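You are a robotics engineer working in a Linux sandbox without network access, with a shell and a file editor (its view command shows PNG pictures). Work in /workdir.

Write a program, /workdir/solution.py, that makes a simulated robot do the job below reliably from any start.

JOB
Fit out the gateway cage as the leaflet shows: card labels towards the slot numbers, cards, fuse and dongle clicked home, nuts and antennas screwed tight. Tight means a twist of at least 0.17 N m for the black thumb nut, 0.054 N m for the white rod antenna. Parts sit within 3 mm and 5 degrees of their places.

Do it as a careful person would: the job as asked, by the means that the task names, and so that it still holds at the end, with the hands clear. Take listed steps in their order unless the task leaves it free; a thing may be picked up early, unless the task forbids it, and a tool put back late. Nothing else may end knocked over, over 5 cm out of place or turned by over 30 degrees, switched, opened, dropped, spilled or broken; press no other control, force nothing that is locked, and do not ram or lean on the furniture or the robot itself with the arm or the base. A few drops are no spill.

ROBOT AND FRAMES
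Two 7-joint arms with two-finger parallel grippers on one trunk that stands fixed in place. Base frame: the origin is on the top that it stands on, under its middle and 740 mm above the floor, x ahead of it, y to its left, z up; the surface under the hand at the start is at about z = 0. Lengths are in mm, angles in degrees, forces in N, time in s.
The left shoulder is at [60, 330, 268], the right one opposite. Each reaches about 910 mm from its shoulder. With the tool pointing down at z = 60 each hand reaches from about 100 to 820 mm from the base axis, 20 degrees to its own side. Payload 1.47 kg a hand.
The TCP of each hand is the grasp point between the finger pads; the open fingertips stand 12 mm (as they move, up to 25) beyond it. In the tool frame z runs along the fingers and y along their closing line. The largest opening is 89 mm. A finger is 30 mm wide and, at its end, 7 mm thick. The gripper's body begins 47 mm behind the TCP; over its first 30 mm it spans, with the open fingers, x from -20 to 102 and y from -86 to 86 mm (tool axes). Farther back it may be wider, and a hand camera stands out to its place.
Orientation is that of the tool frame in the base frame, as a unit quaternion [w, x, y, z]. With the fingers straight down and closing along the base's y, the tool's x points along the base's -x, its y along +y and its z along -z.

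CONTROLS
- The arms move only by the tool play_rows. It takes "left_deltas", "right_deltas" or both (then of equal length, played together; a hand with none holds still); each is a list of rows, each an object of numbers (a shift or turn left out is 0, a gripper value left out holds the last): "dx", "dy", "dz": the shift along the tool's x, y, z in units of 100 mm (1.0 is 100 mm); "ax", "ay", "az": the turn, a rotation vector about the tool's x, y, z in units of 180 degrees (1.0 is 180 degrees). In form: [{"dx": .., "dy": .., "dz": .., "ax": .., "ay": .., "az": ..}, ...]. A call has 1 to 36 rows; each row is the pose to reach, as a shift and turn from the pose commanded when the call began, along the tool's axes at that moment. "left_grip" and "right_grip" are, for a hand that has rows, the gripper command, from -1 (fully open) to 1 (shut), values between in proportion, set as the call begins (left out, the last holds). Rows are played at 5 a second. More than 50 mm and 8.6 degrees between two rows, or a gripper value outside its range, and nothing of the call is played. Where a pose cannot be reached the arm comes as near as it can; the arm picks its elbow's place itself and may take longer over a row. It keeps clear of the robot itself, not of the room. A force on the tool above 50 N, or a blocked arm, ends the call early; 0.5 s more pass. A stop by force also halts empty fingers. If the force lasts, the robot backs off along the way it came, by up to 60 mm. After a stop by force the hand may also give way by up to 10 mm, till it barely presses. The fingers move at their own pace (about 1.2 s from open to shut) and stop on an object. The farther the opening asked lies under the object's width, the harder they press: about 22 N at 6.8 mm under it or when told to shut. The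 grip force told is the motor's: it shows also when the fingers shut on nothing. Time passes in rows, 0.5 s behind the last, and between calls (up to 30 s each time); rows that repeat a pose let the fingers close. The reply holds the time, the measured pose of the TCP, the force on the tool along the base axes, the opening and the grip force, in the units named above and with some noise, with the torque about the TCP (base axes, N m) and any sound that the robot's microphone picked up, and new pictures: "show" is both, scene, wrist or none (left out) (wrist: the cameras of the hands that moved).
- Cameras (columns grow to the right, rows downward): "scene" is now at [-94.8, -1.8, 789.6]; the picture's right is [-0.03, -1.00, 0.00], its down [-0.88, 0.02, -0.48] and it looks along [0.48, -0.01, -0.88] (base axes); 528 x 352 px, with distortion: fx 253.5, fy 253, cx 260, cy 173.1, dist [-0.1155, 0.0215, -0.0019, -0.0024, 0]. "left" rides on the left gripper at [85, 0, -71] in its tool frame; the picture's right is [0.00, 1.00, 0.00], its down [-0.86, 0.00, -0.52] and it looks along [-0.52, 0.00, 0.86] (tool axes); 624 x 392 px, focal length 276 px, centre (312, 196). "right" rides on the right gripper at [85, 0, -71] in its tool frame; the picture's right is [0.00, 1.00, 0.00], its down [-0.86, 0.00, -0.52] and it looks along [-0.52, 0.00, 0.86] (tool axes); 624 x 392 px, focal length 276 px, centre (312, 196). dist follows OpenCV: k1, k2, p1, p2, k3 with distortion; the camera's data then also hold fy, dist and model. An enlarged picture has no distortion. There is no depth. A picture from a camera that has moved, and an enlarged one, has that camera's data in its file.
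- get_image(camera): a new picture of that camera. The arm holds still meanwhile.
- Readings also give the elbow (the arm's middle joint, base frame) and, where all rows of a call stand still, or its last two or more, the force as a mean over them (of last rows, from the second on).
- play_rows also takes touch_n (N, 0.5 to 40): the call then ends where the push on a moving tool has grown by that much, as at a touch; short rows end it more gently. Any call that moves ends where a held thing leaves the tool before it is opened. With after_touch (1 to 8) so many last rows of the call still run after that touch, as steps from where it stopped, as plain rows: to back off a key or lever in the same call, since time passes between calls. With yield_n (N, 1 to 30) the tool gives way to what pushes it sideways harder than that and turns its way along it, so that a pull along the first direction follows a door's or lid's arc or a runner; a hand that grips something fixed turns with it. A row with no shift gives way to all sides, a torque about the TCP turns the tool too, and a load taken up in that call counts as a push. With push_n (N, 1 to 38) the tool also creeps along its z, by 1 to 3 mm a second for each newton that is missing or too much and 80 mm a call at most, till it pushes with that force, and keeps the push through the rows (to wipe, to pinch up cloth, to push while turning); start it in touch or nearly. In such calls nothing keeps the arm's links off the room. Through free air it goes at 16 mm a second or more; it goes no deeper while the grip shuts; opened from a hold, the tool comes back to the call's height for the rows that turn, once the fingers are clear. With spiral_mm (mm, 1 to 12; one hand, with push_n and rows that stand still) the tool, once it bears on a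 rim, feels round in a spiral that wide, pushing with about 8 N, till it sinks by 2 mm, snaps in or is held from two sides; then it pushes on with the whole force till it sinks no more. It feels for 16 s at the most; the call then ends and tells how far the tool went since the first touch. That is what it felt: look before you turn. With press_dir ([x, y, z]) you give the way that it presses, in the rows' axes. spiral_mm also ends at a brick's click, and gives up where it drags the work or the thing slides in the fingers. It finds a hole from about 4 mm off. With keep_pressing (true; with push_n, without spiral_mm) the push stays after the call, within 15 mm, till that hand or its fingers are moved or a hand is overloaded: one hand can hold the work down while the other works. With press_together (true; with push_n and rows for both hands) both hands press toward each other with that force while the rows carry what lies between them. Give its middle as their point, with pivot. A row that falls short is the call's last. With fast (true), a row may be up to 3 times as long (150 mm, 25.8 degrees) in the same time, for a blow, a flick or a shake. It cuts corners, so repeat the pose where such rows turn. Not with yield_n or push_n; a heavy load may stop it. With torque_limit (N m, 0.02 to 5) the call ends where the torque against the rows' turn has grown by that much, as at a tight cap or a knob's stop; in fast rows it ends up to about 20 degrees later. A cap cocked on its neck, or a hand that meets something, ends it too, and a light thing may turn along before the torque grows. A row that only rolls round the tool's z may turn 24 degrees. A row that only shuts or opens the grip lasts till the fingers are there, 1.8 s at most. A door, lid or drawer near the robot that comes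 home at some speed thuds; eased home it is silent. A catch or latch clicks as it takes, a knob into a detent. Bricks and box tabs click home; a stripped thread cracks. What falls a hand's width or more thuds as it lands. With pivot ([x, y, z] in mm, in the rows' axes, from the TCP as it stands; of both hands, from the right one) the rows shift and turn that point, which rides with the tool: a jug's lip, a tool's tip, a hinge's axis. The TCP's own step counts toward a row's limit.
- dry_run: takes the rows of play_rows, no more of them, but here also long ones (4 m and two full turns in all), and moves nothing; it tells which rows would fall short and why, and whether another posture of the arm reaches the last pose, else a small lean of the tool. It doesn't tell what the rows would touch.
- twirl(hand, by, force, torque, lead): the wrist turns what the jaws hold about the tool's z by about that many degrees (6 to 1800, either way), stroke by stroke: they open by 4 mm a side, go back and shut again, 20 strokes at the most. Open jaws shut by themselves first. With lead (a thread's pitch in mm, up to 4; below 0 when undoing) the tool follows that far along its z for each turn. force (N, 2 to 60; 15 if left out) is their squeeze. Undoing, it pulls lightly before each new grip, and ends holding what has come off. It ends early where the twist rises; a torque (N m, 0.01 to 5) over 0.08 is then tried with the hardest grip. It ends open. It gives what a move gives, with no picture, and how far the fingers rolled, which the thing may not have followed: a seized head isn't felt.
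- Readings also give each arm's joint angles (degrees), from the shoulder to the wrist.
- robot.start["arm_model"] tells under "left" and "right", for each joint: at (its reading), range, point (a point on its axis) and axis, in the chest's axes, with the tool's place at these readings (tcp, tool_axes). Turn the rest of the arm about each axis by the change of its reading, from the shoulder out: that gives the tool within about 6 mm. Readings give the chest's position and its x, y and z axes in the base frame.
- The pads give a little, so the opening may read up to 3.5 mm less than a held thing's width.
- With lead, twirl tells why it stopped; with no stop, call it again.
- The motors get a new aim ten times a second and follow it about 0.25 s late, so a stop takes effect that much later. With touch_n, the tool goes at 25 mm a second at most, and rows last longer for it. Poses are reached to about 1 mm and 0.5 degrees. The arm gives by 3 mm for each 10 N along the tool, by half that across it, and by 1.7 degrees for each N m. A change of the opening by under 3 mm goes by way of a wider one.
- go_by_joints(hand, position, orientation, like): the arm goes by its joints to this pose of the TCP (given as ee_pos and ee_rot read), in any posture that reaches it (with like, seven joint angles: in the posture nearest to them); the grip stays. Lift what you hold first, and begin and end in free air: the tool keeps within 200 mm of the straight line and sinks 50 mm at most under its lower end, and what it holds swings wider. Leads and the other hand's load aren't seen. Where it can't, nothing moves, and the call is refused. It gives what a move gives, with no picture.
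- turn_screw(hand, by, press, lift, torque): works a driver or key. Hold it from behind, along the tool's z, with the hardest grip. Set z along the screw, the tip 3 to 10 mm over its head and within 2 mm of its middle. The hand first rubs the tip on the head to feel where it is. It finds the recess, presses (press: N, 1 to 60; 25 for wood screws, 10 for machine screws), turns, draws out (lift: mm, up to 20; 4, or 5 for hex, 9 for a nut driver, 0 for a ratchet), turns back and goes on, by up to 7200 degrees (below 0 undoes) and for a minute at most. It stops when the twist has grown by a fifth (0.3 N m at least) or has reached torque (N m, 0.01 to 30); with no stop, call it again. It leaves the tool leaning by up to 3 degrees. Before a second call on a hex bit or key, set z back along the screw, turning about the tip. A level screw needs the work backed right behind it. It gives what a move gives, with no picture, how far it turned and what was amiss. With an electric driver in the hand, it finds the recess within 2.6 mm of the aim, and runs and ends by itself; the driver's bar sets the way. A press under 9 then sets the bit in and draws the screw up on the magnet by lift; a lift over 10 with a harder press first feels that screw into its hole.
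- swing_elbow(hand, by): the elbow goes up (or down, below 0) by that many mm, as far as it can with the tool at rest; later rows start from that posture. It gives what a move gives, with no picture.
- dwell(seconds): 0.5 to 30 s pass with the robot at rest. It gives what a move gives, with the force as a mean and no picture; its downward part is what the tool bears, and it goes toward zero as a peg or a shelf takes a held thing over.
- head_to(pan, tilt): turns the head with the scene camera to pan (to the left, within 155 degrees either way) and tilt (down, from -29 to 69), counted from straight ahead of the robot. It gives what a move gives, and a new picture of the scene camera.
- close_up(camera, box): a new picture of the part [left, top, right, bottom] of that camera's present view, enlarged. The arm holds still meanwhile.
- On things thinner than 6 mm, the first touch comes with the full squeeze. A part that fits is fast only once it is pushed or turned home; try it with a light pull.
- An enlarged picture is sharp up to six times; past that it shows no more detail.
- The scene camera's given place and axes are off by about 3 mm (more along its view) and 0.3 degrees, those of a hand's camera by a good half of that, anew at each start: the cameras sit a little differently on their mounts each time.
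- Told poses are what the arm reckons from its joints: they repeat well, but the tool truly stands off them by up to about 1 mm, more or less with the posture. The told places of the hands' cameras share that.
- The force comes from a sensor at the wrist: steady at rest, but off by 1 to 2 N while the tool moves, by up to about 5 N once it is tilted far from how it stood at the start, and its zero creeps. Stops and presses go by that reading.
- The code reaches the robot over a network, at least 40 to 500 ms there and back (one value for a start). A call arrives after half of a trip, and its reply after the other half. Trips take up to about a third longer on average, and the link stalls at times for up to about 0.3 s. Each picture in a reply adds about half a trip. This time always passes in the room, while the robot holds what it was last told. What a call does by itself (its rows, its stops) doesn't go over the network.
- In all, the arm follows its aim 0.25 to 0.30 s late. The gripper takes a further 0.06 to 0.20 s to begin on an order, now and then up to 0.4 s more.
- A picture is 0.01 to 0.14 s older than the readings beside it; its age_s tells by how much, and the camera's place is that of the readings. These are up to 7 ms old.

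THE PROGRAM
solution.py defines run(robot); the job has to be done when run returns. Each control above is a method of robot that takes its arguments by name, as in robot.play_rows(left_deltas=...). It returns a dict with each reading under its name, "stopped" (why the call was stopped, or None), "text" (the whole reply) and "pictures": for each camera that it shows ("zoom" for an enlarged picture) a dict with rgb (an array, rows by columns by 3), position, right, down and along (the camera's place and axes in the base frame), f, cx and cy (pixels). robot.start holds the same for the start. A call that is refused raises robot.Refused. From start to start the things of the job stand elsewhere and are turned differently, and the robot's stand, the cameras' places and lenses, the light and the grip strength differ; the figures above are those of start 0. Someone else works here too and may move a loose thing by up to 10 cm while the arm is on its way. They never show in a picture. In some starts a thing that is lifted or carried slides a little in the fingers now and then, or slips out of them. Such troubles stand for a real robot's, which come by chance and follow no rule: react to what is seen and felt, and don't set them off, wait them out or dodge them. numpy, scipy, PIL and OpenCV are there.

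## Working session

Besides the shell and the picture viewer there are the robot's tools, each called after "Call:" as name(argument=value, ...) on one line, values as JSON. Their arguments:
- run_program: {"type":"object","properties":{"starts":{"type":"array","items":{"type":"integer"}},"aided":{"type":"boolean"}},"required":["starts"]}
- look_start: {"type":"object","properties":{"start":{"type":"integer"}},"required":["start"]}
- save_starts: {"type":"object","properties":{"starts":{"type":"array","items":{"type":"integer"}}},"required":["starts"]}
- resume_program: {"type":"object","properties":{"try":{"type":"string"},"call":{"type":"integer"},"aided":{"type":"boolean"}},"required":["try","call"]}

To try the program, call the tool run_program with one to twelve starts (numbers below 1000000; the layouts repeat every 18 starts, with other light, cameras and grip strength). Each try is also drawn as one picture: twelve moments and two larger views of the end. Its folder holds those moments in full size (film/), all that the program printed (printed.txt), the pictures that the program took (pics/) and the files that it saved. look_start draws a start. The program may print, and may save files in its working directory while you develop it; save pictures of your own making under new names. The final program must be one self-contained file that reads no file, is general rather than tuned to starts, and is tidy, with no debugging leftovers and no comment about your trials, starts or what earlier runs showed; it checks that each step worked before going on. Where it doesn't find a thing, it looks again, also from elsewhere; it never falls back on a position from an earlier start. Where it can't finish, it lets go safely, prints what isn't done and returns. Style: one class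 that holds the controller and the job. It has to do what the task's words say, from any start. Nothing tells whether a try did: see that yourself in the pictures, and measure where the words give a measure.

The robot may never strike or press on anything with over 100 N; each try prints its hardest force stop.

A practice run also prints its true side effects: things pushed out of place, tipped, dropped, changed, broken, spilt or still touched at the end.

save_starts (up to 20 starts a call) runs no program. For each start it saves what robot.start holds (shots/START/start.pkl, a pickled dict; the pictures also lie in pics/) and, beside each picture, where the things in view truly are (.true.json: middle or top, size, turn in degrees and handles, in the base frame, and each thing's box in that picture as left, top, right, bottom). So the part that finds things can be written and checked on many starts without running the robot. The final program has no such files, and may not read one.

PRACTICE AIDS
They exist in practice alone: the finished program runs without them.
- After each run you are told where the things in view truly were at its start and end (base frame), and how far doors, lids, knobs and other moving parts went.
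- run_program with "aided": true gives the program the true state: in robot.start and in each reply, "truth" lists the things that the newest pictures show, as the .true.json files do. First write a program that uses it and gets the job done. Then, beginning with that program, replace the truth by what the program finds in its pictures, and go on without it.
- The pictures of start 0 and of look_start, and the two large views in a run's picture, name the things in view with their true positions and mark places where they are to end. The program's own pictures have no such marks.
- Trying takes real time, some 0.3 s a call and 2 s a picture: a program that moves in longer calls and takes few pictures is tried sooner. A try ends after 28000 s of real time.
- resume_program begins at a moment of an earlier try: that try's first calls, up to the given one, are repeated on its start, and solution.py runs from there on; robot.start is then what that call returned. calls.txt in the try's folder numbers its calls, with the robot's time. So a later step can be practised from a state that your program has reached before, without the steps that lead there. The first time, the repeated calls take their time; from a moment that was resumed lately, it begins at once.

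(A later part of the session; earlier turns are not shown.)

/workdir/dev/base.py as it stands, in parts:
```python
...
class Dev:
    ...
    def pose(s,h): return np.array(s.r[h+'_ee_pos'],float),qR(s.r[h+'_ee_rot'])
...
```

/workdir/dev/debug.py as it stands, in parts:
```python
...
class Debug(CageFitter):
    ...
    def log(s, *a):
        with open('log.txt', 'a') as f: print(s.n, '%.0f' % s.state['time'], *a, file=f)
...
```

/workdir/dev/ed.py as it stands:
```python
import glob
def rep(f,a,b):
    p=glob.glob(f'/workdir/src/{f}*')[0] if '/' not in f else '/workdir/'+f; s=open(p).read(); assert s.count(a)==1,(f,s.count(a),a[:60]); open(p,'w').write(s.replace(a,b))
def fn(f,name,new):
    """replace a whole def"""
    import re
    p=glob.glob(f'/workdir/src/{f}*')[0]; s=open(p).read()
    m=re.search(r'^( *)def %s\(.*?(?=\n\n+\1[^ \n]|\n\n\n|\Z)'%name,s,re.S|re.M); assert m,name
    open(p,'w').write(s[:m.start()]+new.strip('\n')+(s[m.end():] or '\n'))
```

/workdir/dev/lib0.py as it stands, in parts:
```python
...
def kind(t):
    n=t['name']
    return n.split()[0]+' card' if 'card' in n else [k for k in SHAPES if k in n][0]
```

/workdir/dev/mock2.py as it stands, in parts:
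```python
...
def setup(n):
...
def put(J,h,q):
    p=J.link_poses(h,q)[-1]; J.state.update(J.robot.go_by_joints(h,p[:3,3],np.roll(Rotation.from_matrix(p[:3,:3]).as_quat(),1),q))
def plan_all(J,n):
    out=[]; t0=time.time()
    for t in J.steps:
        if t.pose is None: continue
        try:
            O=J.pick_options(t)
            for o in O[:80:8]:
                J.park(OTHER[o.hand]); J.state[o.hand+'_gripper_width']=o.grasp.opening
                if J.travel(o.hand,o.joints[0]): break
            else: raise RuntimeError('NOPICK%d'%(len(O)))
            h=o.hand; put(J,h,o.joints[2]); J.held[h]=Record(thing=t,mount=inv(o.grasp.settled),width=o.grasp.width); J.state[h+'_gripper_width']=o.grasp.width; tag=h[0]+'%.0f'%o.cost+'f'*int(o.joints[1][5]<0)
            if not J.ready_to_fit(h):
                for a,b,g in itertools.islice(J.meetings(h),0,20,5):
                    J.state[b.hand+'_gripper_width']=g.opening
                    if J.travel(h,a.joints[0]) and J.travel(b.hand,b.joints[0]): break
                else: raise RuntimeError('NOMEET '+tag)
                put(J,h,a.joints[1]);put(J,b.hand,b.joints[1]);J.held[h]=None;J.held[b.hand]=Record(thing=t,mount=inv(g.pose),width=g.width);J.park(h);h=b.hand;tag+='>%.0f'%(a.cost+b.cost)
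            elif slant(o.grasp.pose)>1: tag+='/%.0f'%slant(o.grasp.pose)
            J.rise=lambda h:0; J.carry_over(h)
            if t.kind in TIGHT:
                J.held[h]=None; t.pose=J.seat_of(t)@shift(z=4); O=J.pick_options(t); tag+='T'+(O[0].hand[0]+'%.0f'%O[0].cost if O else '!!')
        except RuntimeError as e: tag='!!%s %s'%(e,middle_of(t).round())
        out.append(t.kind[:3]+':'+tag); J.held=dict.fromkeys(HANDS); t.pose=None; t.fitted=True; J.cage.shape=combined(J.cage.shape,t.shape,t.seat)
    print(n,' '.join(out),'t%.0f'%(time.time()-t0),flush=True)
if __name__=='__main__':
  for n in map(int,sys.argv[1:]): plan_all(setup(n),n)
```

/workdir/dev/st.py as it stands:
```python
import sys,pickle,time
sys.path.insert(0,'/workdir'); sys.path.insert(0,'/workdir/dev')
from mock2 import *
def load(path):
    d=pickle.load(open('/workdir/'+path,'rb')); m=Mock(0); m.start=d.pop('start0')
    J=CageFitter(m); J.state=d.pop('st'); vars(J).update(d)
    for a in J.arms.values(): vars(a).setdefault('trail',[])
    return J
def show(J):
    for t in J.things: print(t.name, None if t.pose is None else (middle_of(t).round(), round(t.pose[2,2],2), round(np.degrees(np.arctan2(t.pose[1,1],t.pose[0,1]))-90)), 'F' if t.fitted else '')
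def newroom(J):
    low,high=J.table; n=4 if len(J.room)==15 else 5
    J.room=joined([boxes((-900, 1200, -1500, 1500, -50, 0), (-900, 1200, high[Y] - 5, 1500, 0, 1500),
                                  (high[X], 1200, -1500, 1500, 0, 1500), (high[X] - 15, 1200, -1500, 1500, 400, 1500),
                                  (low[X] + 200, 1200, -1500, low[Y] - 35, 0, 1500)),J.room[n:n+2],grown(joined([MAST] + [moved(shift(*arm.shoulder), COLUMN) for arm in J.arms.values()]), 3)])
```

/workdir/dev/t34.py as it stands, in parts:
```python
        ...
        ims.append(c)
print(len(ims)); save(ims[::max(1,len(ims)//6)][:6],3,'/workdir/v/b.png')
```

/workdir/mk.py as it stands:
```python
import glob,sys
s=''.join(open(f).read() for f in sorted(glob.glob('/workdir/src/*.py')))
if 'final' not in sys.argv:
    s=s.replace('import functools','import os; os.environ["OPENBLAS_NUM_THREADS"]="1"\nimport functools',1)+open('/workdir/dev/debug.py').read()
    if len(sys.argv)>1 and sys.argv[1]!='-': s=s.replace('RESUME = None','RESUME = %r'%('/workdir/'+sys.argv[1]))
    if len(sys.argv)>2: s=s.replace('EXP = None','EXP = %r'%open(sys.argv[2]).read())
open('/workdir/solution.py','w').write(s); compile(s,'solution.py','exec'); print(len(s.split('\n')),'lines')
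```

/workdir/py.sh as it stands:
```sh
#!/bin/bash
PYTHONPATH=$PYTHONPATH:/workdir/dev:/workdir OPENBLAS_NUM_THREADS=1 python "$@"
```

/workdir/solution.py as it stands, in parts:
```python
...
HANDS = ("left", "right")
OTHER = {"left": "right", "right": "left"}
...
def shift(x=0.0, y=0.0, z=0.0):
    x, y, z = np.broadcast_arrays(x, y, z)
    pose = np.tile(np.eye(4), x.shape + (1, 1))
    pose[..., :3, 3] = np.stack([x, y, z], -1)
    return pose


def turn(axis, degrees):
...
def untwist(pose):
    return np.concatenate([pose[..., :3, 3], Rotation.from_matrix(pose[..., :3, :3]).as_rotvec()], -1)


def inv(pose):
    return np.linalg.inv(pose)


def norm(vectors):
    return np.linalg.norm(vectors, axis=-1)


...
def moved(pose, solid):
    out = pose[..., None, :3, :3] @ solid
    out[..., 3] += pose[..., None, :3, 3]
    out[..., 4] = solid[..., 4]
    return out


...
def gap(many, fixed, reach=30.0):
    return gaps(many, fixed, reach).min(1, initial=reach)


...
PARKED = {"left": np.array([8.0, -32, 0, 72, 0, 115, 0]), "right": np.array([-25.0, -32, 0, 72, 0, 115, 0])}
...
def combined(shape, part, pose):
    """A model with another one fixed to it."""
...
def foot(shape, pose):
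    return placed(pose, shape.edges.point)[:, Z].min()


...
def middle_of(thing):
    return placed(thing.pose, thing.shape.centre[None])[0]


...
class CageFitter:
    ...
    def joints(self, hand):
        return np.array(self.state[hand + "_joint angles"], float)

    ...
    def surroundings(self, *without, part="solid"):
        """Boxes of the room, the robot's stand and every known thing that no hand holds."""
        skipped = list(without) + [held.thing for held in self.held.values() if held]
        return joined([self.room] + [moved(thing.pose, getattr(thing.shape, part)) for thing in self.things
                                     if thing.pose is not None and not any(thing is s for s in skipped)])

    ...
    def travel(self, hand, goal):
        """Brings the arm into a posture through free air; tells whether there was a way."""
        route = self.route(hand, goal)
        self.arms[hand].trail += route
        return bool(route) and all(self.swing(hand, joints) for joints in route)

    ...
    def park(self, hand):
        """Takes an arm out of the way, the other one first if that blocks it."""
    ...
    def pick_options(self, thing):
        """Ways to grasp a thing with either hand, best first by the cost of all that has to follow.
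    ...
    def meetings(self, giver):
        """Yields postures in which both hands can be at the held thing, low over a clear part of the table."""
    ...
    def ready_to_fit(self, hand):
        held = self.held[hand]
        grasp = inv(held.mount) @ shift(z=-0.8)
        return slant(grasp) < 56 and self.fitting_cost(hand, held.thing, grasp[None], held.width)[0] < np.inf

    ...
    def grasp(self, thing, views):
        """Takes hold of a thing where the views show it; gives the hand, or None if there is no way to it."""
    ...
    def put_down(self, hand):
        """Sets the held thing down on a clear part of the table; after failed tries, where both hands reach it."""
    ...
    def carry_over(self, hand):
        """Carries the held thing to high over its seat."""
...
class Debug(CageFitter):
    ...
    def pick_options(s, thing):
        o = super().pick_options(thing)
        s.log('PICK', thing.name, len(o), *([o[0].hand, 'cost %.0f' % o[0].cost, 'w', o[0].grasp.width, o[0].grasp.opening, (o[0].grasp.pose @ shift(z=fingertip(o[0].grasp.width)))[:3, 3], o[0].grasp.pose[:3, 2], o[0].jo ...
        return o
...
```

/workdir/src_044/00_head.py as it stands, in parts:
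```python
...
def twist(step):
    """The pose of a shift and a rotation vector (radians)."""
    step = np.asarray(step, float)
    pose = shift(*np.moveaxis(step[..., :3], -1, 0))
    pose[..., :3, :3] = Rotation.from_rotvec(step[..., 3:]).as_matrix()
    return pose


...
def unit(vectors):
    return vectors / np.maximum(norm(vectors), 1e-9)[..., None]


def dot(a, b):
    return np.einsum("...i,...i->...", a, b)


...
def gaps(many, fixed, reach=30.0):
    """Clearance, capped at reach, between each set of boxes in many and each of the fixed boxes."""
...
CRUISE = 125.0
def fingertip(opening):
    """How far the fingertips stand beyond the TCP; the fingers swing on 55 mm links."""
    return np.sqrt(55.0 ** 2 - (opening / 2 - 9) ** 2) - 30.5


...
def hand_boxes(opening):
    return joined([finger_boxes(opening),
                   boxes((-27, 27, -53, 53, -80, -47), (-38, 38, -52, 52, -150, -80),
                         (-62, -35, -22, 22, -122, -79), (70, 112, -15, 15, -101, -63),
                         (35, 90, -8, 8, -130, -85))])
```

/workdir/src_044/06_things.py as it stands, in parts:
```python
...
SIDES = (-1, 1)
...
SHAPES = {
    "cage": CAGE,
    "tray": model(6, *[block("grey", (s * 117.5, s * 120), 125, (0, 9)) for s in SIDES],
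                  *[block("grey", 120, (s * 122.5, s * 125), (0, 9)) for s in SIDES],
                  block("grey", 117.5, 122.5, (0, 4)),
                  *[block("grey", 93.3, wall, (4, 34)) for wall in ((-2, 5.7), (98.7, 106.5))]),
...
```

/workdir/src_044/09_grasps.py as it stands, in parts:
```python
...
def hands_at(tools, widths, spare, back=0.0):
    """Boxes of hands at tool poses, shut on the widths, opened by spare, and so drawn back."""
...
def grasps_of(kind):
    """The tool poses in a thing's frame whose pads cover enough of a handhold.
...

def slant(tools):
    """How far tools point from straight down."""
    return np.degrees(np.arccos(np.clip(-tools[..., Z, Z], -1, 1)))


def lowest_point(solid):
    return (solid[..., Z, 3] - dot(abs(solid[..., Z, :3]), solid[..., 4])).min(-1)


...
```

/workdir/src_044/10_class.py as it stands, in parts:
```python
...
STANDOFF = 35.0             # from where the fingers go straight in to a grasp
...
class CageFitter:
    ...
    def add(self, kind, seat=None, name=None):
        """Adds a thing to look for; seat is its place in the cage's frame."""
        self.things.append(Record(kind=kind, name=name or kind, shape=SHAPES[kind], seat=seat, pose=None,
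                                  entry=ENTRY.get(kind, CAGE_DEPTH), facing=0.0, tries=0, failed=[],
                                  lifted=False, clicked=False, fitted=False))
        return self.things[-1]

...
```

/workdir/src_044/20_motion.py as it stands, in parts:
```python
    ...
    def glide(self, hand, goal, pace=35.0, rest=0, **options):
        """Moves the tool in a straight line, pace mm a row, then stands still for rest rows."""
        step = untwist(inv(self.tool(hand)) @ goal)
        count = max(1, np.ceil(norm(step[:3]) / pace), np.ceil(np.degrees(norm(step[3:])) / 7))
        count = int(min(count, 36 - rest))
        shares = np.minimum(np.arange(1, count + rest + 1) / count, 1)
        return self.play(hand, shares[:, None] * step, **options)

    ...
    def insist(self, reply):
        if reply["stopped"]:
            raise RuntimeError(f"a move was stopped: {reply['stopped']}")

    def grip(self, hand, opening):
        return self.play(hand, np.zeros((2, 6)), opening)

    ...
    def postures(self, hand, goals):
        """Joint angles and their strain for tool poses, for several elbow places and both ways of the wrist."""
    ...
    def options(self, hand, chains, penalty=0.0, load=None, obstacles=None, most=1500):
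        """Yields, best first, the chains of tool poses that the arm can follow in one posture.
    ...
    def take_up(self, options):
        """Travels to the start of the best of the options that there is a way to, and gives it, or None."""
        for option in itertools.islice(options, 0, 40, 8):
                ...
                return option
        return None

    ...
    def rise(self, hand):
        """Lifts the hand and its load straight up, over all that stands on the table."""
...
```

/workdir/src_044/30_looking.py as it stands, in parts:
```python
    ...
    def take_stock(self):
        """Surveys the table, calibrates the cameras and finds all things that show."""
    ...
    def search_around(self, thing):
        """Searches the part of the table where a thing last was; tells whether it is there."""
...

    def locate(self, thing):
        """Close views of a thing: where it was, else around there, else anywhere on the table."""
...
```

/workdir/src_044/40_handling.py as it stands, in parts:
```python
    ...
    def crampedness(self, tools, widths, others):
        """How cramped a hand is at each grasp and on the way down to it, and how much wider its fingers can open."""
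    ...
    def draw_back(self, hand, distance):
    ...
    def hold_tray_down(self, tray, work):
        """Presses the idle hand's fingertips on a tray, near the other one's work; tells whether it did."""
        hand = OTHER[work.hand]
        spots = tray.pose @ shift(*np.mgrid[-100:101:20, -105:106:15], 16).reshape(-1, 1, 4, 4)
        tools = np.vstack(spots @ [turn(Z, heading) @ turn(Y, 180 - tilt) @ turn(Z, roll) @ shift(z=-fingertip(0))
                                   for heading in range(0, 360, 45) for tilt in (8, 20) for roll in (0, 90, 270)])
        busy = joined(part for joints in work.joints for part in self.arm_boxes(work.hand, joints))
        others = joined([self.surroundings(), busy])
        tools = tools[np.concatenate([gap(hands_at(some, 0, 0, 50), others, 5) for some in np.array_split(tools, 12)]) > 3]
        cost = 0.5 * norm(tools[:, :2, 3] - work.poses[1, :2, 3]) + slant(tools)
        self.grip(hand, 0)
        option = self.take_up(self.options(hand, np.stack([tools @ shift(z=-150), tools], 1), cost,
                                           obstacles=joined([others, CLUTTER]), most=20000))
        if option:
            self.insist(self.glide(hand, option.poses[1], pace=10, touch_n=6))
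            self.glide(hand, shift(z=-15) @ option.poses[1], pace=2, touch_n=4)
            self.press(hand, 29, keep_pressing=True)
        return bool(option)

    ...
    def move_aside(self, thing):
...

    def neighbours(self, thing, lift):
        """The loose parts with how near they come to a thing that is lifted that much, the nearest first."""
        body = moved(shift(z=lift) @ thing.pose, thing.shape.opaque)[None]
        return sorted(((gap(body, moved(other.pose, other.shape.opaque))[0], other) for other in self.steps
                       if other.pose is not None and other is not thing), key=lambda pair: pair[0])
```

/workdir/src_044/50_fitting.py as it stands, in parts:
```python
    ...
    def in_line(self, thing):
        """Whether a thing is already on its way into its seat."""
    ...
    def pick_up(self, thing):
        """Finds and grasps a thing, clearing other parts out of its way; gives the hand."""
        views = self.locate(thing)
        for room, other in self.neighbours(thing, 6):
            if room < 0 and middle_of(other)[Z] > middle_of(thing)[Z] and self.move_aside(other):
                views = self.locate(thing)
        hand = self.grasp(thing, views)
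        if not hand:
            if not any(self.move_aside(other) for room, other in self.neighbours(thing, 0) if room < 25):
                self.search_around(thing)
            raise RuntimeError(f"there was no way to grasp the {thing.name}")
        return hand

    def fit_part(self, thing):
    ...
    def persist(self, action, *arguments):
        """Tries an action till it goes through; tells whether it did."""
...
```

```bash
cd /workdir && cat > dev/fuzz.py <<'E'
import sys,os
os.environ["OPENBLAS_NUM_THREADS"]="1"
from mock2 import *
import traceback,copy
rng=np.random.default_rng(int(sys.argv[1])); T=time.time()+float(sys.argv[2])
def plan(J,t):
    O=J.pick_options(t)
    for o in O[:80:8]:
        J.park(OTHER[o.hand]); J.state[o.hand+'_gripper_width']=o.grasp.opening
        if J.travel(o.hand,o.joints[0]): break
    else: raise RuntimeError('NOPICK%d'%(len(O)))
    h=o.hand; put(J,h,o.joints[2]); J.held[h]=Record(thing=t,mount=inv(o.grasp.settled),width=o.grasp.width); J.state[h+'_gripper_width']=o.grasp.width; tag=h[0]+'%.0f'%o.cost
    if not J.ready_to_fit(h):
        for a,b,g in itertools.islice(J.meetings(h),0,20,5):
            J.state[b.hand+'_gripper_width']=g.opening
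            if J.travel(h,a.joints[0]) and J.travel(b.hand,b.joints[0]): break
        else:
            J.set_down=lambda h:0; J.put_down(h); return 'REGRASP '+tag
        put(J,h,a.joints[1]);put(J,b.hand,b.joints[1]);J.held[h]=None;J.held[b.hand]=Record(thing=t,mount=inv(g.pose),width=g.width);J.park(h);h=b.hand;tag+='>'
    J.rise=lambda h:0; J.carry_over(h); return 'ok '+tag
while time.time()<T:
    n=int(rng.integers(18)); J=setup(n)
    loose=[k for k,t in enumerate(J.steps) if t.pose is not None and foot(t.shape,t.pose)<2.5]
    k=int(rng.choice(loose)); t=J.steps[k]
    for u in J.steps[:k]: u.pose=None; u.fitted=True; J.cage.shape=combined(J.cage.shape,u.shape,u.seat)
    m=middle_of(t); p0=t.pose
    for _ in range(100):
        d=rng.uniform(-100,100,2); t.pose=shift(*(m[:2]+d))@turn(Z,rng.uniform(0,360))@shift(*-m[:2])@p0
        c=middle_of(t)[:2]
        if norm(d)<100 and gap(moved(t.pose,t.shape.solid)[None],J.surroundings(t)[1:])[0]>1 and (c>J.table[0]+40).all() and (c<J.table[1]-40).all(): break
    else: continue
    t.tries=1
    for h in HANDS: put(J,h,PARKED[h])
    try: r=plan(J,t)
    except RuntimeError as e: r='FAIL %s'%e
    except Exception as e: r='CRASH '+traceback.format_exc()[-400:]
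    J.held=dict.fromkeys(HANDS)
    near=[(round(gap(moved(t.pose,t.shape.solid)[None],s)[0]),nm) for s,nm in [(J.room[1:],'room')]+[(moved(u.pose,u.shape.solid),u.kind) for u in J.things if u.pose is not None and u is not t]]
    print(r,'|',n,k,t.kind,middle_of(t).round(),'up %.1f'%t.pose[2,2],sorted(x for x in near if x[0]<30),'#',untwist(t.pose).round(4).tolist(),flush=True)
E
cp solution.py /tmp/sol_044.py; (./py.sh dev/fuzz.py 1 400 > /tmp/f1.txt 2>&1 &) ; ./py.sh dev/fuzz.py 2 400 > /tmp/f2.txt 2>&1; sleep 10; cat /tmp/f1.txt /tmp/f2.txt | cut -d' ' -f1 | sort | uniq -c; cat /tmp/f1.txt /tmp/f2.txt | grep -v "^ok" | cut -d'#' -f1 | head -50
```

```text
      8 FAIL
      1 REGRASP
    301 ok
FAIL NOPICK0 | 1 12 fuse [ 398. -296.    7.] up -0.0 [(10, 'cage'), (17, 'tray')] 
FAIL NOPICK0 | 14 4 black card [462. -89.  17.] up -0.0 [(28, 'room')] 
FAIL NOPICK0 | 3 3 red card [ 435. -100.   16.] up -0.1 [(9, 'cage'), (23, 'room')] 
FAIL NOPICK0 | 14 4 black card [425. -52.  17.] up -0.0 [(17, 'cage')] 
FAIL NOPICK0 | 14 4 black card [ 463. -158.   17.] up -0.0 [(23, 'tray')] 
REGRASP r308 | 8 12 fuse [ 438. -483.    7.] up -0.0 [(9, 'tray')] 
FAIL NOPICK0 | 1 3 red card [455. -76.  12.] up -0.0 [(2, 'cage'), (22, 'tray'), (25, 'room')] 
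FAIL NOPICK0 | 1 12 fuse [ 429. -232.    7.] up -0.0 [(25, 'cage')] 
FAIL NOPICK0 | 11 5 yellow card [600. 207.   8.] up 0.2 [(3, 'room')] 
```

```bash
cd /workdir && cat /tmp/f1.txt /tmp/f2.txt | grep -v "^ok" > dev/hard.txt; cat > dev/t41.py <<'E'
from mock2 import *
np.set_printoptions(precision=2,suppress=True,linewidth=200)
def case(line):
    a=line.split('|')[1].split(); n,k=int(a[0]),int(a[1]); J=setup(n); t=J.steps[k]
    for u in J.steps[:k]: u.pose=None; u.fitted=True; J.cage.shape=combined(J.cage.shape,u.shape,u.seat)
    t.pose=twist(eval(line.split('#')[1])); t.tries=1
    for h in HANDS: put(J,h,PARKED[h])
    return J,t
if __name__=='__main__':
  ims=[]
  for line in open('/workdir/dev/hard.txt'):
    J,t=case(line); g=grasps_of(t.kind); tools=t.pose@g.poses; i=np.flatnonzero(slant(tools)<62)
    c=np.concatenate([J.crampedness(tools[j],g.width[j],J.surroundings(t))[0] for j in np.array_split(i,10)]); ok=i[np.isfinite(c)]
    print(line.split('|')[1].split('#')[0],len(i),len(ok),np.unique(g.width[ok]),slant(tools[ok]).min(initial=99).round(), t.pose[:3,1],t.pose[:3,2])
    im=np.full((300,300,3),255,np.uint8); m=middle_of(t)
    sg=np.array(list(itertools.product(SIDES,repeat=3)))
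    for S,col in ((J.surroundings(t)[1:],(90,90,90)),(moved(t.pose,t.shape.solid),(0,0,255))):
        for b in S:
            P=b[:,3]+(sg*b[:,4])@b[:,:3].T-m
            cv2.polylines(im,[cv2.convexHull(np.round(150-P[:,1::-1]).astype(np.int32))],True,col)
    ims.append(cv2.copyMakeBorder(im,1,1,1,1,0))
  ims+= [ims[0]*0]*(-len(ims)%5); cv2.imwrite('/workdir/v/b.png',np.vstack([np.hstack(ims[i:i+5]) for i in range(0,len(ims),5)]))
E
./py.sh dev/t41.py
```

```text
 1 12 fuse [ 398. -296.    7.] up -0.0 [(10, 'cage'), (17, 'tray')]  6968 0 [] 99.0 [-0. -0.  1.] [-0.94 -0.33 -0.  ]
 14 4 black card [462. -89.  17.] up -0.0 [(28, 'room')]  20 0 [] 99.0 [-0.06  0.02  1.  ] [-0.53 -0.85 -0.02]
 3 3 red card [ 435. -100.   16.] up -0.1 [(9, 'cage'), (23, 'room')]  508 0 [] 99.0 [0.61 0.79 0.01] [-0.79  0.61 -0.08]
 14 4 black card [425. -52.  17.] up -0.0 [(17, 'cage')]  20 0 [] 99.0 [-0.   -0.07  1.  ] [ 0.94 -0.33 -0.02]
 14 4 black card [ 463. -158.   17.] up -0.0 [(23, 'tray')]  20 0 [] 99.0 [-0.07 -0.    1.  ] [-0.25 -0.97 -0.02]
 8 12 fuse [ 438. -483.    7.] up -0.0 [(9, 'tray')]  6968 110 [14] 0.0 [-0.37  0.93  0.  ] [-0.93 -0.37 -0.  ]
 1 3 red card [455. -76.  12.] up -0.0 [(2, 'cage'), (22, 'tray'), (25, 'room')]  552 0 [] 99.0 [0.68 0.73 0.  ] [-0.73  0.68 -0.  ]
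 1 12 fuse [ 429. -232.    7.] up -0.0 [(25, 'cage')]  6968 0 [] 99.0 [ 0. -0.  1.] [ 0.06 -1.   -0.  ]
 11 5 yellow card [600. 207.   8.] up 0.2 [(3, 'room')]  604 0 [] 99.0 [ 0.92 -0.4   0.  ] [-0.39 -0.91  0.15]
```

View /workdir/v/b.png

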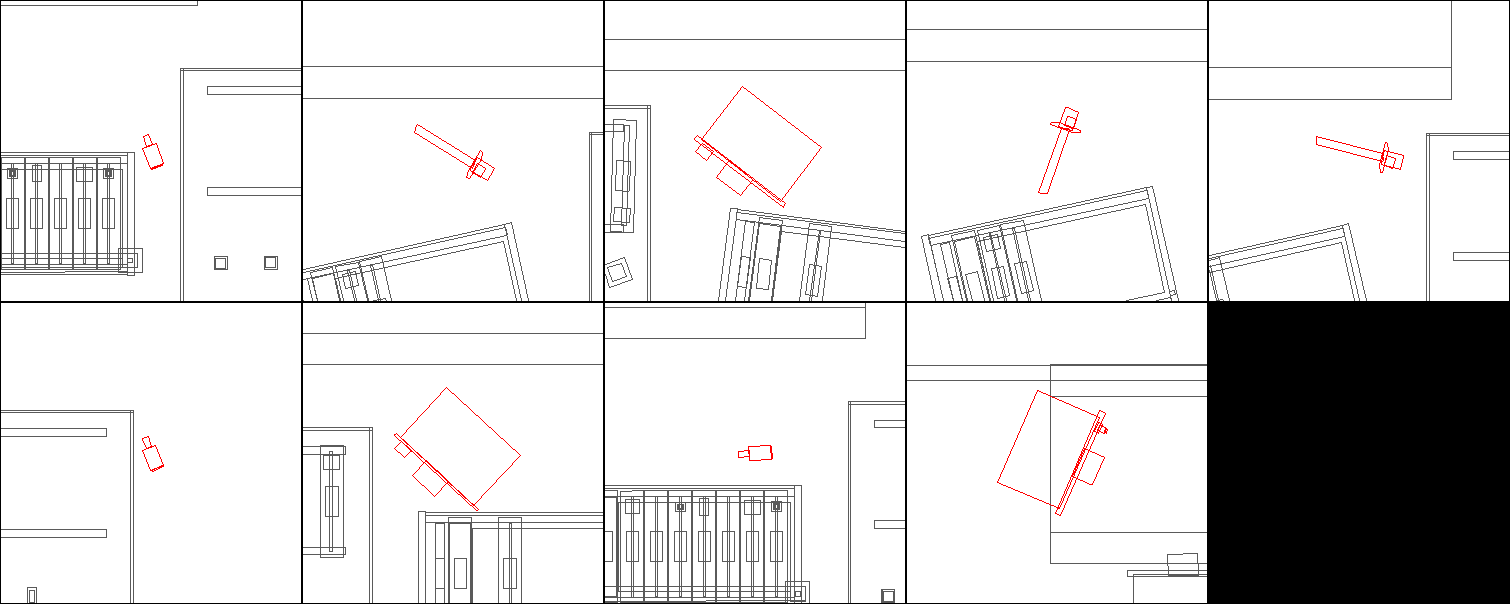

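```bash
cd /workdir && grep -h "JUDGE black card" runs/044_start140/log.txt | head -3; cat > dev/t42.py <<'E'
# moves by someone: where from, where to, clearance
from st import *
import glob,re
np.set_printoptions(precision=0,suppress=True,linewidth=200)
for f in sorted(glob.glob('/workdir/runs/0[234]*/log.txt')):
    L=open(f).read().split('\n')
    for i,l in enumerate(L):
        m=re.search(r'SAY the (.*) has moved',l)
        if not m: continue
        nm=m.group(1); pos=lambda l:np.array(re.search(r' at \[(.*?)\]',l).group(1).split(),float)
        a=pos([x for x in L[:i] if 'JUDGE '+nm in x][-1])
        j=[j for j in range(i,len(L)) if 'PICK '+nm in L[j]]
        if not j: continue
        lb=[x for x in L[:j[0]] if 'JUDGE '+nm in x][-1]; b=pos(lb); n=int(lb.split()[0])
        ev=glob.glob(f[:-7]+'ev/%04d_J*.pkl'%n)
        if not ev: continue
        e=pickle.load(open(ev[0],'rb')); S=moved(e['pose'],SHAPES[e['kind']].solid)[None]; o=e['others'][1:]
        g=gaps(S,o,150)[0]; top=o[:,2,3]+dot(abs(o[:,2,:3]),o[...,4])
        print(f.split('/')[3],nm[:8],a,b,'d%.0f'%norm(a-b),'up %.1f'%e['pose'][2,2],'gap %.0f'%g.min(),'tall %.0f'%g[top>60].min(), 'h%.0f'%top[top>60][g[top>60].argmin()])
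E
./py.sh dev/t42.py
```

```text
135 212 JUDGE black card of slot 4 2 merit 0.57 score 0.65 n 924 at [ 473.8 -104.1   16.7] up -0.04 fc 20 moved [  -0.3    0.3    0.4    0.8    0.2 -179.8]
345 517 JUDGE black card of slot 4 2 merit 0.56 score 0.65 n 1111 at [ 473.8 -104.6   17.2] up -0.05 fc 20 moved [ 0.3  0.5 -0.  -0.  -0.2  0.2]
350 528 JUDGE black card of slot 4 3 merit 0.63 score 0.74 n 1638 at [ 473.8 -104.6   17.3] up -0.04 fc 20 moved [ 0.2 -0.  -0.1  0.   0.1 -0.1]
020_start1 nut 1 [180. -32.   8.] [127. -84.   8.] d75 up 1.0 gap 59 tall 59 h90
021_start14 black ca [ 472. -105.   17.] [458. -48.   7.] d59 up 0.2 gap 20 tall 20 h260
029_start22 blue car [459.  66. 157.] [  84. -573.    7.] d756 up 0.1 gap 45 tall 134 h211
029_start29 lock bar [429. 207. 177.] [ 462. -416.    8.] d647 up -0.1 gap 24 tall 67 h260
032_start37 nut 1 [180. -32.   8.] [145.   8.   8.] d53 up 1.0 gap 61 tall 61 h118
032_start44 nut 1 [157. 195.  10.] [182. 246.  10.] d56 up 1.0 gap 35 tall 57 h211
032_start47 black ca [ 153. -165.   11.] [ 180. -107.    8.] d64 up 0.2 gap 2 tall 20 h78
035_start73 nut 2 [231. -38.   8.] [168.  -2.   8.] d72 up 1.0 gap 48 tall 73 h118
038_start135 nut 1 [160.  25.   9.] [66. 35.  9.] d95 up 1.0 gap -1 tall -1 h93
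042_start135 nut 1 [163. -87.   8.] [ 68. -79.   8.] d95 up 1.0 gap 37 tall 37 h88
044_start138 green ca [ 529. -318.   12.] [ 529. -318.   12.] d0 up -0.0 gap -11 tall -11 h278
044_start141 green ca [ 197. -251.   11.] [ 154. -190.    8.] d75 up 0.2 gap 17 tall 59 h211
044_start142 nut 1 [156. -21.   8.] [244. -59.   9.] d96 up 1.0 gap 14 tall 14 h78
044_start143 nut 1 [183.  44.   8.] [126.  -7.   8.] d77 up 1.0 gap 51 tall 51 h88
```

```bash
cd /workdir && cat > /tmp/e.py <<'E'
from ed import *
rep('40','''    def neighbours(self, thing, lift):''','''    def pushes(self, thing):
        """Ways to push a thing into more room with shut fingers: tool poses on high, behind it and at the end, and costs."""
        others, body, radius = self.surroundings(thing), moved(thing.pose, thing.shape.opaque), thing.shape.radius
        aims = pointings((5, 25, 40))
        aims = shift(z=max(foot(thing.shape, thing.pose), 0) + 3 - lowest_point(moved(aims, hand_boxes(0)))) @ aims
        local = np.vstack(shift(*np.mgrid[-radius - 20:0:7, -radius / 2:radius / 2:3j]).reshape(-1, 1, 4, 4) @ aims)
        for heading in turn(Z, np.arange(0, 360, 20) + self.random.uniform(0, 20)):
            steps = shift(*np.outer(heading[:3, X], np.arange(0, 76, 15)))
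            room = gap(moved(steps, body), others[1:], 60)
            tools = shift(*middle_of(thing)[:2]) @ heading @ local
            cost = 2 * (60 - room[-1]) + 0.5 * slant(tools) + 40 * abs(local[:, Y, 3] + fingertip(0) * local[:, Y, Z]) / radius
            usable = (gap(hands_at(tools, 0, 0, STANDOFF), body, 4) > 3) & (gap(hands_at(steps[1] @ tools, 0, 0), body, 0) < -1)
            if usable.any() and room.min() > min(room[0], 0) - 1 and room[-1] > room[0]:
                tools, cost = tools[usable], cost[usable]
                free = np.all([gap(hands_at(step @ tools, 0, 0, STANDOFF), others, 3) > 2 for step in steps], 0)
                yield np.stack([shift(z=CRUISE) @ tools @ shift(z=-STANDOFF), tools, steps[-1] @ tools], 1)[free], cost[free]

    def nudge(self, thing):
        """Gently pushes a thing that no hand can grasp away from what is in the way."""
        pushes = [np.concatenate(values) for values in zip(*self.pushes(thing))]
        for hand in HANDS[::1 if thing.pose[Y, 3] > 0 else -1] if pushes else ():
            self.park(OTHER[hand])
            self.grip(hand, 0)
            option = self.take_up(self.options(hand, *pushes))
            if option:
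                _, behind, end = option.poses
                self.insist(self.glide(hand, behind @ shift(z=-STANDOFF), pace=10, touch_n=8))
                if not self.glide(hand, behind, pace=3, touch_n=4)["stopped"]:
                    self.glide(hand, end, pace=3, touch_n=5)
                self.draw_back(hand, STANDOFF)
                self.rise(hand)
                return

    def neighbours(self, thing, lift):''')
rep('40','''        tools = np.vstack(spots @ [turn(Z, heading) @ turn(Y, 180 - tilt) @ turn(Z, roll) @ shift(z=-fingertip(0))
                                   for heading in range(0, 360, 45) for tilt in (8, 20) for roll in (0, 90, 270)])
''','''        tools = np.vstack(spots @ pointings((8, 20)))
''')
rep('09','''def slant(tools):''','''def pointings(tilts):
    """Tool poses that point shut fingers down at the origin, tilted to all sides."""
    return np.array([turn(Z, heading) @ turn(Y, 180 - tilt) @ turn(Z, roll) @ shift(z=-fingertip(0))
                     for heading in range(0, 360, 45) for tilt in tilts for roll in (0, 90, 270)])


def slant(tools):''')
rep('50','''            if not any(self.move_aside(other) for room, other in self.neighbours(thing, 0) if room < 25):
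                self.search_around(thing)
''','''            if not any(self.move_aside(other) for room, other in self.neighbours(thing, 0) if room < 25):
                if thing.tries > 1 and not self.in_line(thing):
                    self.nudge(thing)
                self.search_around(thing)
''')
E
./py.sh /tmp/e.py; python mk.py; cat > dev/t43.py <<'E'
from t41 import *
for line in open('/workdir/dev/hard.txt'):
    if 'black card' in line and ' 14 ' in line: continue
    J,t=case(line); out=[]
    for it in range(5):
        t0=time.time(); P=[np.concatenate(v) for v in zip(*J.pushes(t))]; o=None
        for h in HANDS[::1 if t.pose[1,3]>0 else -1] if P else ():
            J.park(OTHER[h]); J.state[h+'_gripper_width']=0; o=J.take_up(J.options(h,*P))
            if o: break
        if not o: out.append('none(%d)'%(len(P[1]) if P else -1)); continue
        d=unit((o.poses[2]-o.poses[1])[:3,3]); t.pose=shift(*65*d)@t.pose; O=J.pick_options(t)
        out.append('%s n%d c%.0f sl%.0f d%s t%.0f ->%s'%(h[0],len(P[1]),o.cost,slant(o.poses[1]),d[:2].round(1),time.time()-t0,'%.0f'%O[0].cost if O else None))
        if O: break
    print(line.split('|')[1].split('up')[0],out)
E
./py.sh dev/t43.py
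```

```text
2146 lines
 1 12 fuse [ 398. -296.    7.]  ['r n1 c73 sl25 d[1.  0.2] t6 ->99']
 3 3 red card [ 435. -100.   16.]  ['r n21 c87 sl5 d[ 0. -1.] t5 ->None', 'none(-1)', 'none(-1)', 'none(-1)', 'none(-1)']
 8 12 fuse [ 438. -483.    7.]  ['r n205 c51 sl25 d[ 0.9 -0.5] t5 ->98']
 1 3 red card [455. -76.  12.]  ['r n3 c143 sl5 d[ 0. -1.] t2 ->None', 'r n77 c98 sl5 d[ 0.1 -1. ] t2 ->None', 'none(-1)', 'none(-1)', 'none(-1)']
 1 12 fuse [ 429. -232.    7.]  ['r n6 c39 sl25 d[0.3 1. ] t7 ->122']
 11 5 yellow card [600. 207.   8.]  ['none(0)', 'none(0)', 'none(0)', 'none(0)', 'none(0)']
```

```bash
cd /workdir && cat > /tmp/e.py <<'E'
from ed import *
fn('40','pushes','''    def pushes(self, thing):
        """Yields ways for shut fingers to push a thing, as tool poses over it, behind it and at the end, with costs.

        The more grasps a push sets free, the less it costs.
        """
        others, body, radius = self.surroundings(thing), moved(thing.pose, thing.shape.opaque), thing.shape.radius
        grasps, aims = grasps_of(thing.kind), pointings((5, 25, 40))
        some = self.random.permutation(np.flatnonzero(slant(thing.pose @ grasps.poses) < 62))[:500]
        aims = shift(z=max(foot(thing.shape, thing.pose), 0) + 3 - lowest_point(moved(aims, hand_boxes(0)))) @ aims
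        tips = shift(*np.mgrid[-radius - 20:0:7, -radius / 2:radius / 2:3j]).reshape(-1, 4, 4)
        cost = (0.5 * slant(aims) + 40 * abs(tips[:, Y, 3:]) / radius).ravel()
        for heading in turn(Z, np.arange(0, 360, 20) + self.random.uniform(0, 20)):
            steps = shift(*np.outer(heading[:3, X], np.arange(0, 76, 15)))
            room = gap(moved(steps, body), others[1:], 0)
            steps = steps[np.minimum.accumulate(room) > room[0] - 1]
            if len(steps) > 2:
                tools = np.vstack(shift(*middle_of(thing)[:2]) @ heading @ tips[:, None] @ aims)
                hands = hands_at(tools, 0, 0, STANDOFF)
                index = np.flatnonzero((gap(hands, body, 4) > 3) & (gap(moved(steps[1], hands), body, 0) < -1))
                for step in steps:
                    index = index[gap(moved(step, hands[index]), others, 3) > 2]
                freed = gap(hands_at(steps[-1] @ thing.pose @ grasps.poses[some], grasps.width[some], 10, 25), others, 2) > 1
                yield (np.stack([shift(z=CRUISE) @ tools @ shift(z=-STANDOFF), tools, steps[-1] @ tools], 1)[index],
                       cost[index] - 30 * np.log1p(freed.sum()) - 5 * len(steps))
''')
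E
./py.sh /tmp/e.py; python mk.py; sed -i 's/t.pose=shift(\*65\*d)@t.pose/t.pose=shift(*(norm((o.poses[2]-o.poses[1])[:3,3])-10)*d)@t.pose/' dev/t43.py; ./py.sh dev/t43.py; sed -n '/def pushes/,/def neighbours/p' src/40_handling.py | tail -25
```

```text
2154 lines
 1 12 fuse [ 398. -296.    7.]  ['r n13 c-70 sl25 d[ 1. -0.] t5 ->100']
 3 3 red card [ 435. -100.   16.]  ['r n296 c-125 sl25 d[0.5 0.9] t4 ->129']
 8 12 fuse [ 438. -483.    7.]  ['r n475 c-100 sl5 d[ 1. -0.] t4 ->99']
 1 3 red card [455. -76.  12.]  ['r n37 c-100 sl25 d[ 0.6 -0.8] t2 ->180']
 1 12 fuse [ 429. -232.    7.]  ['r n259 c-82 sl25 d[0.5 0.9] t6 ->102']
 11 5 yellow card [600. 207.   8.]  ['l n8 c42 sl25 d[ 0.9 -0.5] t5 ->None', 'none(0)', 'none(0)', 'none(0)', 'none(0)']
                hands = hands_at(tools, 0, 0, STANDOFF)
                index = np.flatnonzero((gap(hands, body, 4) > 3) & (gap(moved(steps[1], hands), body, 0) < -1))
                for step in steps:
                    index = index[gap(moved(step, hands[index]), others, 3) > 2]
                freed = gap(hands_at(steps[-1] @ thing.pose @ grasps.poses[some], grasps.width[some], 10, 25), others, 2) > 1
                yield (np.stack([shift(z=CRUISE) @ tools @ shift(z=-STANDOFF), tools, steps[-1] @ tools], 1)[index],
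                       cost[index] - 30 * np.log1p(freed.sum()) - 5 * len(steps))

    def nudge(self, thing):
        """Gently pushes a thing that no hand can grasp away from what is in the way."""
        pushes = [np.concatenate(values) for values in zip(*self.pushes(thing))]
        for hand in HANDS[::1 if thing.pose[Y, 3] > 0 else -1] if pushes else ():
            self.park(OTHER[hand])
            self.grip(hand, 0)
            option = self.take_up(self.options(hand, *pushes))
            if option:
                _, behind, end = option.poses
                self.insist(self.glide(hand, behind @ shift(z=-STANDOFF), pace=10, touch_n=8))
                if not self.glide(hand, behind, pace=3, touch_n=4)["stopped"]:
                    self.glide(hand, end, pace=3, touch_n=5)
                self.draw_back(hand, STANDOFF)
                self.rise(hand)
                return

    def neighbours(self, thing, lift):
```

```bash
cd /workdir && cat > /tmp/e.py <<'E'
from ed import *
fn('40','pushes','''    def pushes(self, thing):
        """Yields ways for shut fingers to push a thing, as tool poses over it, behind it and at the end, with costs.

        The more grasps a push sets free, the less it costs.
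        """
        others, body, radius = self.surroundings(thing), moved(thing.pose, thing.shape.opaque), thing.shape.radius
        grasps, aims = grasps_of(thing.kind), pointings((5, 25, 40))
        some = self.random.permutation(np.flatnonzero(slant(thing.pose @ grasps.poses) < 62))[:500]
        aims = shift(z=max(foot(thing.shape, thing.pose), 0) + 3 - lowest_point(moved(aims, hand_boxes(0)))) @ aims
        tips = shift(*np.mgrid[-radius - 20:0:7, -radius / 2:radius / 2:3j]).reshape(-1, 4, 4)
        cost = (0.5 * slant(aims) - 25 * abs(aims[:, X, Y]) + 40 * abs(tips[:, Y, 3:]) / radius).ravel()
        for heading in turn(Z, np.arange(0, 360, 20) + self.random.uniform(0, 20)):
            steps = shift(*np.outer(heading[:3, X], np.arange(0, 76, 15)))
            room = gap(moved(steps, body), others[1:], 0)
            steps = steps[np.minimum.accumulate(room) > room[0] - 1]
            holds = steps[-1] @ thing.pose @ grasps.poses[some]
            holds = holds[(gap(hands_at(holds, grasps.width[some], 10, 25), others, 2) > 1)
                          & (holds[:, :2, 3] > self.table[0] + 60 + radius).all(1)]
            freed = sum(np.isfinite(self.postures(hand, holds)[1]).any(1).sum() for hand in HANDS)
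            if freed and len(steps) > 2:
                tools = np.vstack(shift(*middle_of(thing)[:2]) @ heading @ tips[:, None] @ aims)
                hands = hands_at(tools, 0, 0, STANDOFF)
                index = np.flatnonzero((gap(hands, body, 4) > 3) & (gap(moved(steps[1], hands), body, 0) < -1))
                for step in steps:
                    index = index[gap(moved(step, hands[index]), others, 3) > 2]
                yield (np.stack([shift(z=CRUISE) @ tools @ shift(z=-STANDOFF), tools, steps[-1] @ tools], 1)[index],
                       cost[index] - 30 * np.log(freed) - 5 * len(steps))
''')
E
./py.sh /tmp/e.py; python mk.py; ./py.sh dev/t43.py; for n in 1 3 8; do ./py.sh - <<E
from mock2 import *
J=setup($n)
print($n,'cage',J.cage.pose[:2,3].round(),J.cage.pose[:2,0].round(1),[(t.kind[:4],middle_of(t).round().tolist(),round(t.pose[2,2],1)) for t in J.steps if t.pose is not None and foot(t.shape,t.pose)<2.5])
E
done 2>&1 | sed 's/np.float64//g'
```

```text
2157 lines
 1 12 fuse [ 398. -296.    7.]  ['r n1 c-95 sl25 d[ 1. -0.] t5 ->100']
 3 3 red card [ 435. -100.   16.]  ['r n172 c-168 sl25 d[0.5 0.9] t4 ->130']
 8 12 fuse [ 438. -483.    7.]  ['r n138 c-122 sl5 d[ 1. -0.] t5 ->99']
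 1 3 red card [455. -76.  12.]  ['r n28 c-136 sl25 d[ 0.6 -0.8] t3 ->180']
 1 12 fuse [ 429. -232.    7.]  ['r n44 c-120 sl25 d[0.5 0.9] t6 ->102']
 11 5 yellow card [600. 207.   8.]  ['none(0)', 'none(0)', 'none(0)', 'none(0)', 'none(0)']
1 cage [ 336. -160.] [ 0. -1.] [('fan', [490.0, -218.0, 44.0], (1.0)), ('gree', [202.0, -285.0, 8.0], (0.1)), ('red ', [458.0, -47.0, 12.0], (-0.0)), ('blac', [236.0, -560.0, 14.0], (0.3)), ('yell', [413.0, 311.0, 10.0], (0.2)), ('gree', [108.0, 124.0, 8.0], (0.2)), ('nut', [231.0, -38.0, 9.0], (1.0)), ('nut', [180.0, -31.0, 10.0], (1.0)), ('fuse', [359.0, -300.0, 7.0], (-0.0))]
3 cage [ 303. -185.] [-0.1 -1. ] [('red ', [475.0, -93.0, 16.0], (-0.1)), ('blac', [357.0, -582.0, 13.0], (-0.0)), ('yell', [174.0, 172.0, 8.0], (0.2)), ('gree', [534.0, 213.0, 9.0], (0.2))]
8 cage [320. -71.] [0.2 1. ] [('gree', [593.0, 217.0, 8.0], (0.2)), ('nut', [158.0, 195.0, 10.0], (1.0)), ('nut', [440.0, 79.0, 10.0], (1.0)), ('fuse', [513.0, -427.0, 7.0], (-0.0))]
```

```bash
cd /workdir && cat > dev/x12.py <<'E'
s.take_stock()
loose=[t for t in s.steps if t.pose is not None and foot(t.shape,t.pose)<2.5]
seen=set()
for t in loose:
    key='card' if 'card' in t.kind and t.kind!='red card' else t.kind
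    if key in seen: continue
    seen.add(key); s.now=t
    def go():
        s.locate(t); a=middle_of(t); s.log('SAY nudge',t.name,a,'up %.1f'%t.pose[2,2]); s.nudge(t); s.search_around(t); s.locate(t)
        s.log('SAY after',t.name,middle_of(t)-a,'up %.1f'%t.pose[2,2],len(s.pick_options(t)))
    s.persist(go)
E
python mk.py - dev/x12.py
```

```text
2157 lines
```

Call:
run_program(starts=[1,8], aided=true)

```text
start 1: the program ran to its end; ended at 572 s after 374 calls; force stops 0; side effects: none; picture: runs/045_start1/film.png
truly, at the start (base frame, mm): gateway cage middle [336.0, -160.0, 51.0], turned -90.0 degrees; white dust filter middle [408.0, -521.0, 48.0], turned -90.0 degrees; fan cassette middle [491.0, -219.0, 44.0], turned -32.0 degrees; lock bar middle [264.0, 125.0, 16.0], turned -90.0 degrees; red supply card middle [458.0, -47.0, 12.0], turned -130.0 degrees; green input card middle [202.0, -285.0, 8.0], turned -81.0 degrees; yellow radio card middle [414.0, 311.0, 10.0], turned 92.0 degrees; black logic card middle [233.0, -561.0, 15.0], turned -81.0 degrees; green input card middle [109.0, 124.0, 8.0], turned -25.0 degrees; blue network card middle [408.0, 45.0, 48.0], turned -90.0 degrees; orange radio card middle [408.0, 125.0, 48.0], turned -90.0 degrees; black thumb nut middle [231.0, -38.0, 9.0], turned 138.0 degrees; black thumb nut middle [180.0, -31.0, 9.0], turned -22.0 degrees; brown fuse carrier middle [359.0, -300.0, 7.0], turned 178.0 degrees; purple licence dongle middle [286.0, -470.0, 26.0], turned -90.0 degrees; white rod antenna middle [286.0, -365.0, 36.0], turned -90.0 degrees
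truly, at the end (base frame, mm): gateway cage middle [336.0, -160.0, 51.0], turned -90.0 degrees; white dust filter middle [408.0, -521.0, 48.0], turned -90.0 degrees; fan cassette middle [446.0, -188.0, 16.0], turned 51.0 degrees; lock bar middle [264.0, 125.0, 16.0], turned -90.0 degrees; red supply card middle [448.0, -39.0, 12.0], turned -134.0 degrees; green input card middle [202.0, -285.0, 8.0], turned -81.0 degrees; yellow radio card middle [414.0, 311.0, 10.0], turned 92.0 degrees; green input card middle [109.0, 124.0, 8.0], turned -25.0 degrees; blue network card middle [408.0, 45.0, 48.0], turned -90.0 degrees; orange radio card middle [408.0, 125.0, 48.0], turned -90.0 degrees; black thumb nut middle [231.0, -38.0, 9.0], turned 138.0 degrees; black thumb nut middle [181.0, -36.0, 9.0], turned -22.0 degrees; brown fuse carrier middle [365.0, -301.0, 7.0], turned -179.0 degrees; purple licence dongle middle [286.0, -470.0, 26.0], turned -90.0 degrees; white rod antenna middle [286.0, -365.0, 36.0], turned -90.0 degrees; white rod antenna middle [286.0, -415.0, 36.0], turned -90.0 degrees

start 8: the program ran to its end; ended at 529 s after 281 calls; force stops 0; side effects: none; picture: runs/045_start8/film.png
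truly, at the start (base frame, mm): gateway cage middle [319.0, -71.0, 51.0], turned 79.0 degrees; white dust filter middle [416.0, -416.0, 48.0], turned -90.0 degrees; fan cassette middle [416.0, -360.0, 48.0], turned -90.0 degrees; lock bar middle [264.0, 225.0, 16.0], turned -90.0 degrees; red supply card middle [408.0, 185.0, 48.0], turned -90.0 degrees; green input card middle [290.0, -297.0, 19.0], turned 2.0 degrees; yellow radio card middle [327.0, 159.0, 42.0], turned 176.0 degrees; black logic card middle [263.0, -504.0, 15.0], turned -90.0 degrees; green input card middle [593.0, 217.0, 8.0], turned 5.0 degrees; blue network card middle [408.0, 145.0, 48.0], turned -90.0 degrees; orange radio card middle [408.0, 225.0, 48.0], turned -90.0 degrees; black thumb nut middle [158.0, 195.0, 9.0], turned 145.0 degrees; black thumb nut middle [440.0, 79.0, 9.0], turned 145.0 degrees; brown fuse carrier middle [513.0, -428.0, 7.0], turned 92.0 degrees; purple licence dongle middle [294.0, -364.0, 26.0], turned -90.0 degrees; white rod antenna middle [329.0, -257.0, 10.0], turned -88.0 degrees
truly, at the end (base frame, mm): gateway cage middle [319.0, -71.0, 51.0], turned 79.0 degrees; white dust filter middle [416.0, -416.0, 48.0], turned -90.0 degrees; fan cassette middle [416.0, -360.0, 48.0], turned -90.0 degrees; lock bar middle [264.0, 225.0, 16.0], turned -90.0 degrees; red supply card middle [408.0, 185.0, 48.0], turned -90.0 degrees; green input card middle [290.0, -297.0, 19.0], turned 2.0 degrees; yellow radio card middle [327.0, 159.0, 42.0], turned 176.0 degrees; black logic card middle [263.0, -504.0, 15.0], turned -90.0 degrees; green input card middle [550.0, 238.0, 8.0], turned 11.0 degrees; blue network card middle [408.0, 145.0, 48.0], turned -90.0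 degrees; orange radio card middle [408.0, 225.0, 48.0], turned -90.0 degrees; black thumb nut middle [101.0, 180.0, 9.0], turned 118.0 degrees; black thumb nut middle [440.0, 79.0, 9.0], turned 145.0 degrees; brown fuse carrier middle [513.0, -436.0, 7.0], turned 91.0 degrees; white rod antenna middle [329.0, -257.0, 10.0], turned -88.0 degrees; gateway fittings tray middle [364.0, -340.0, 17.0], turned -90.0 degrees
```

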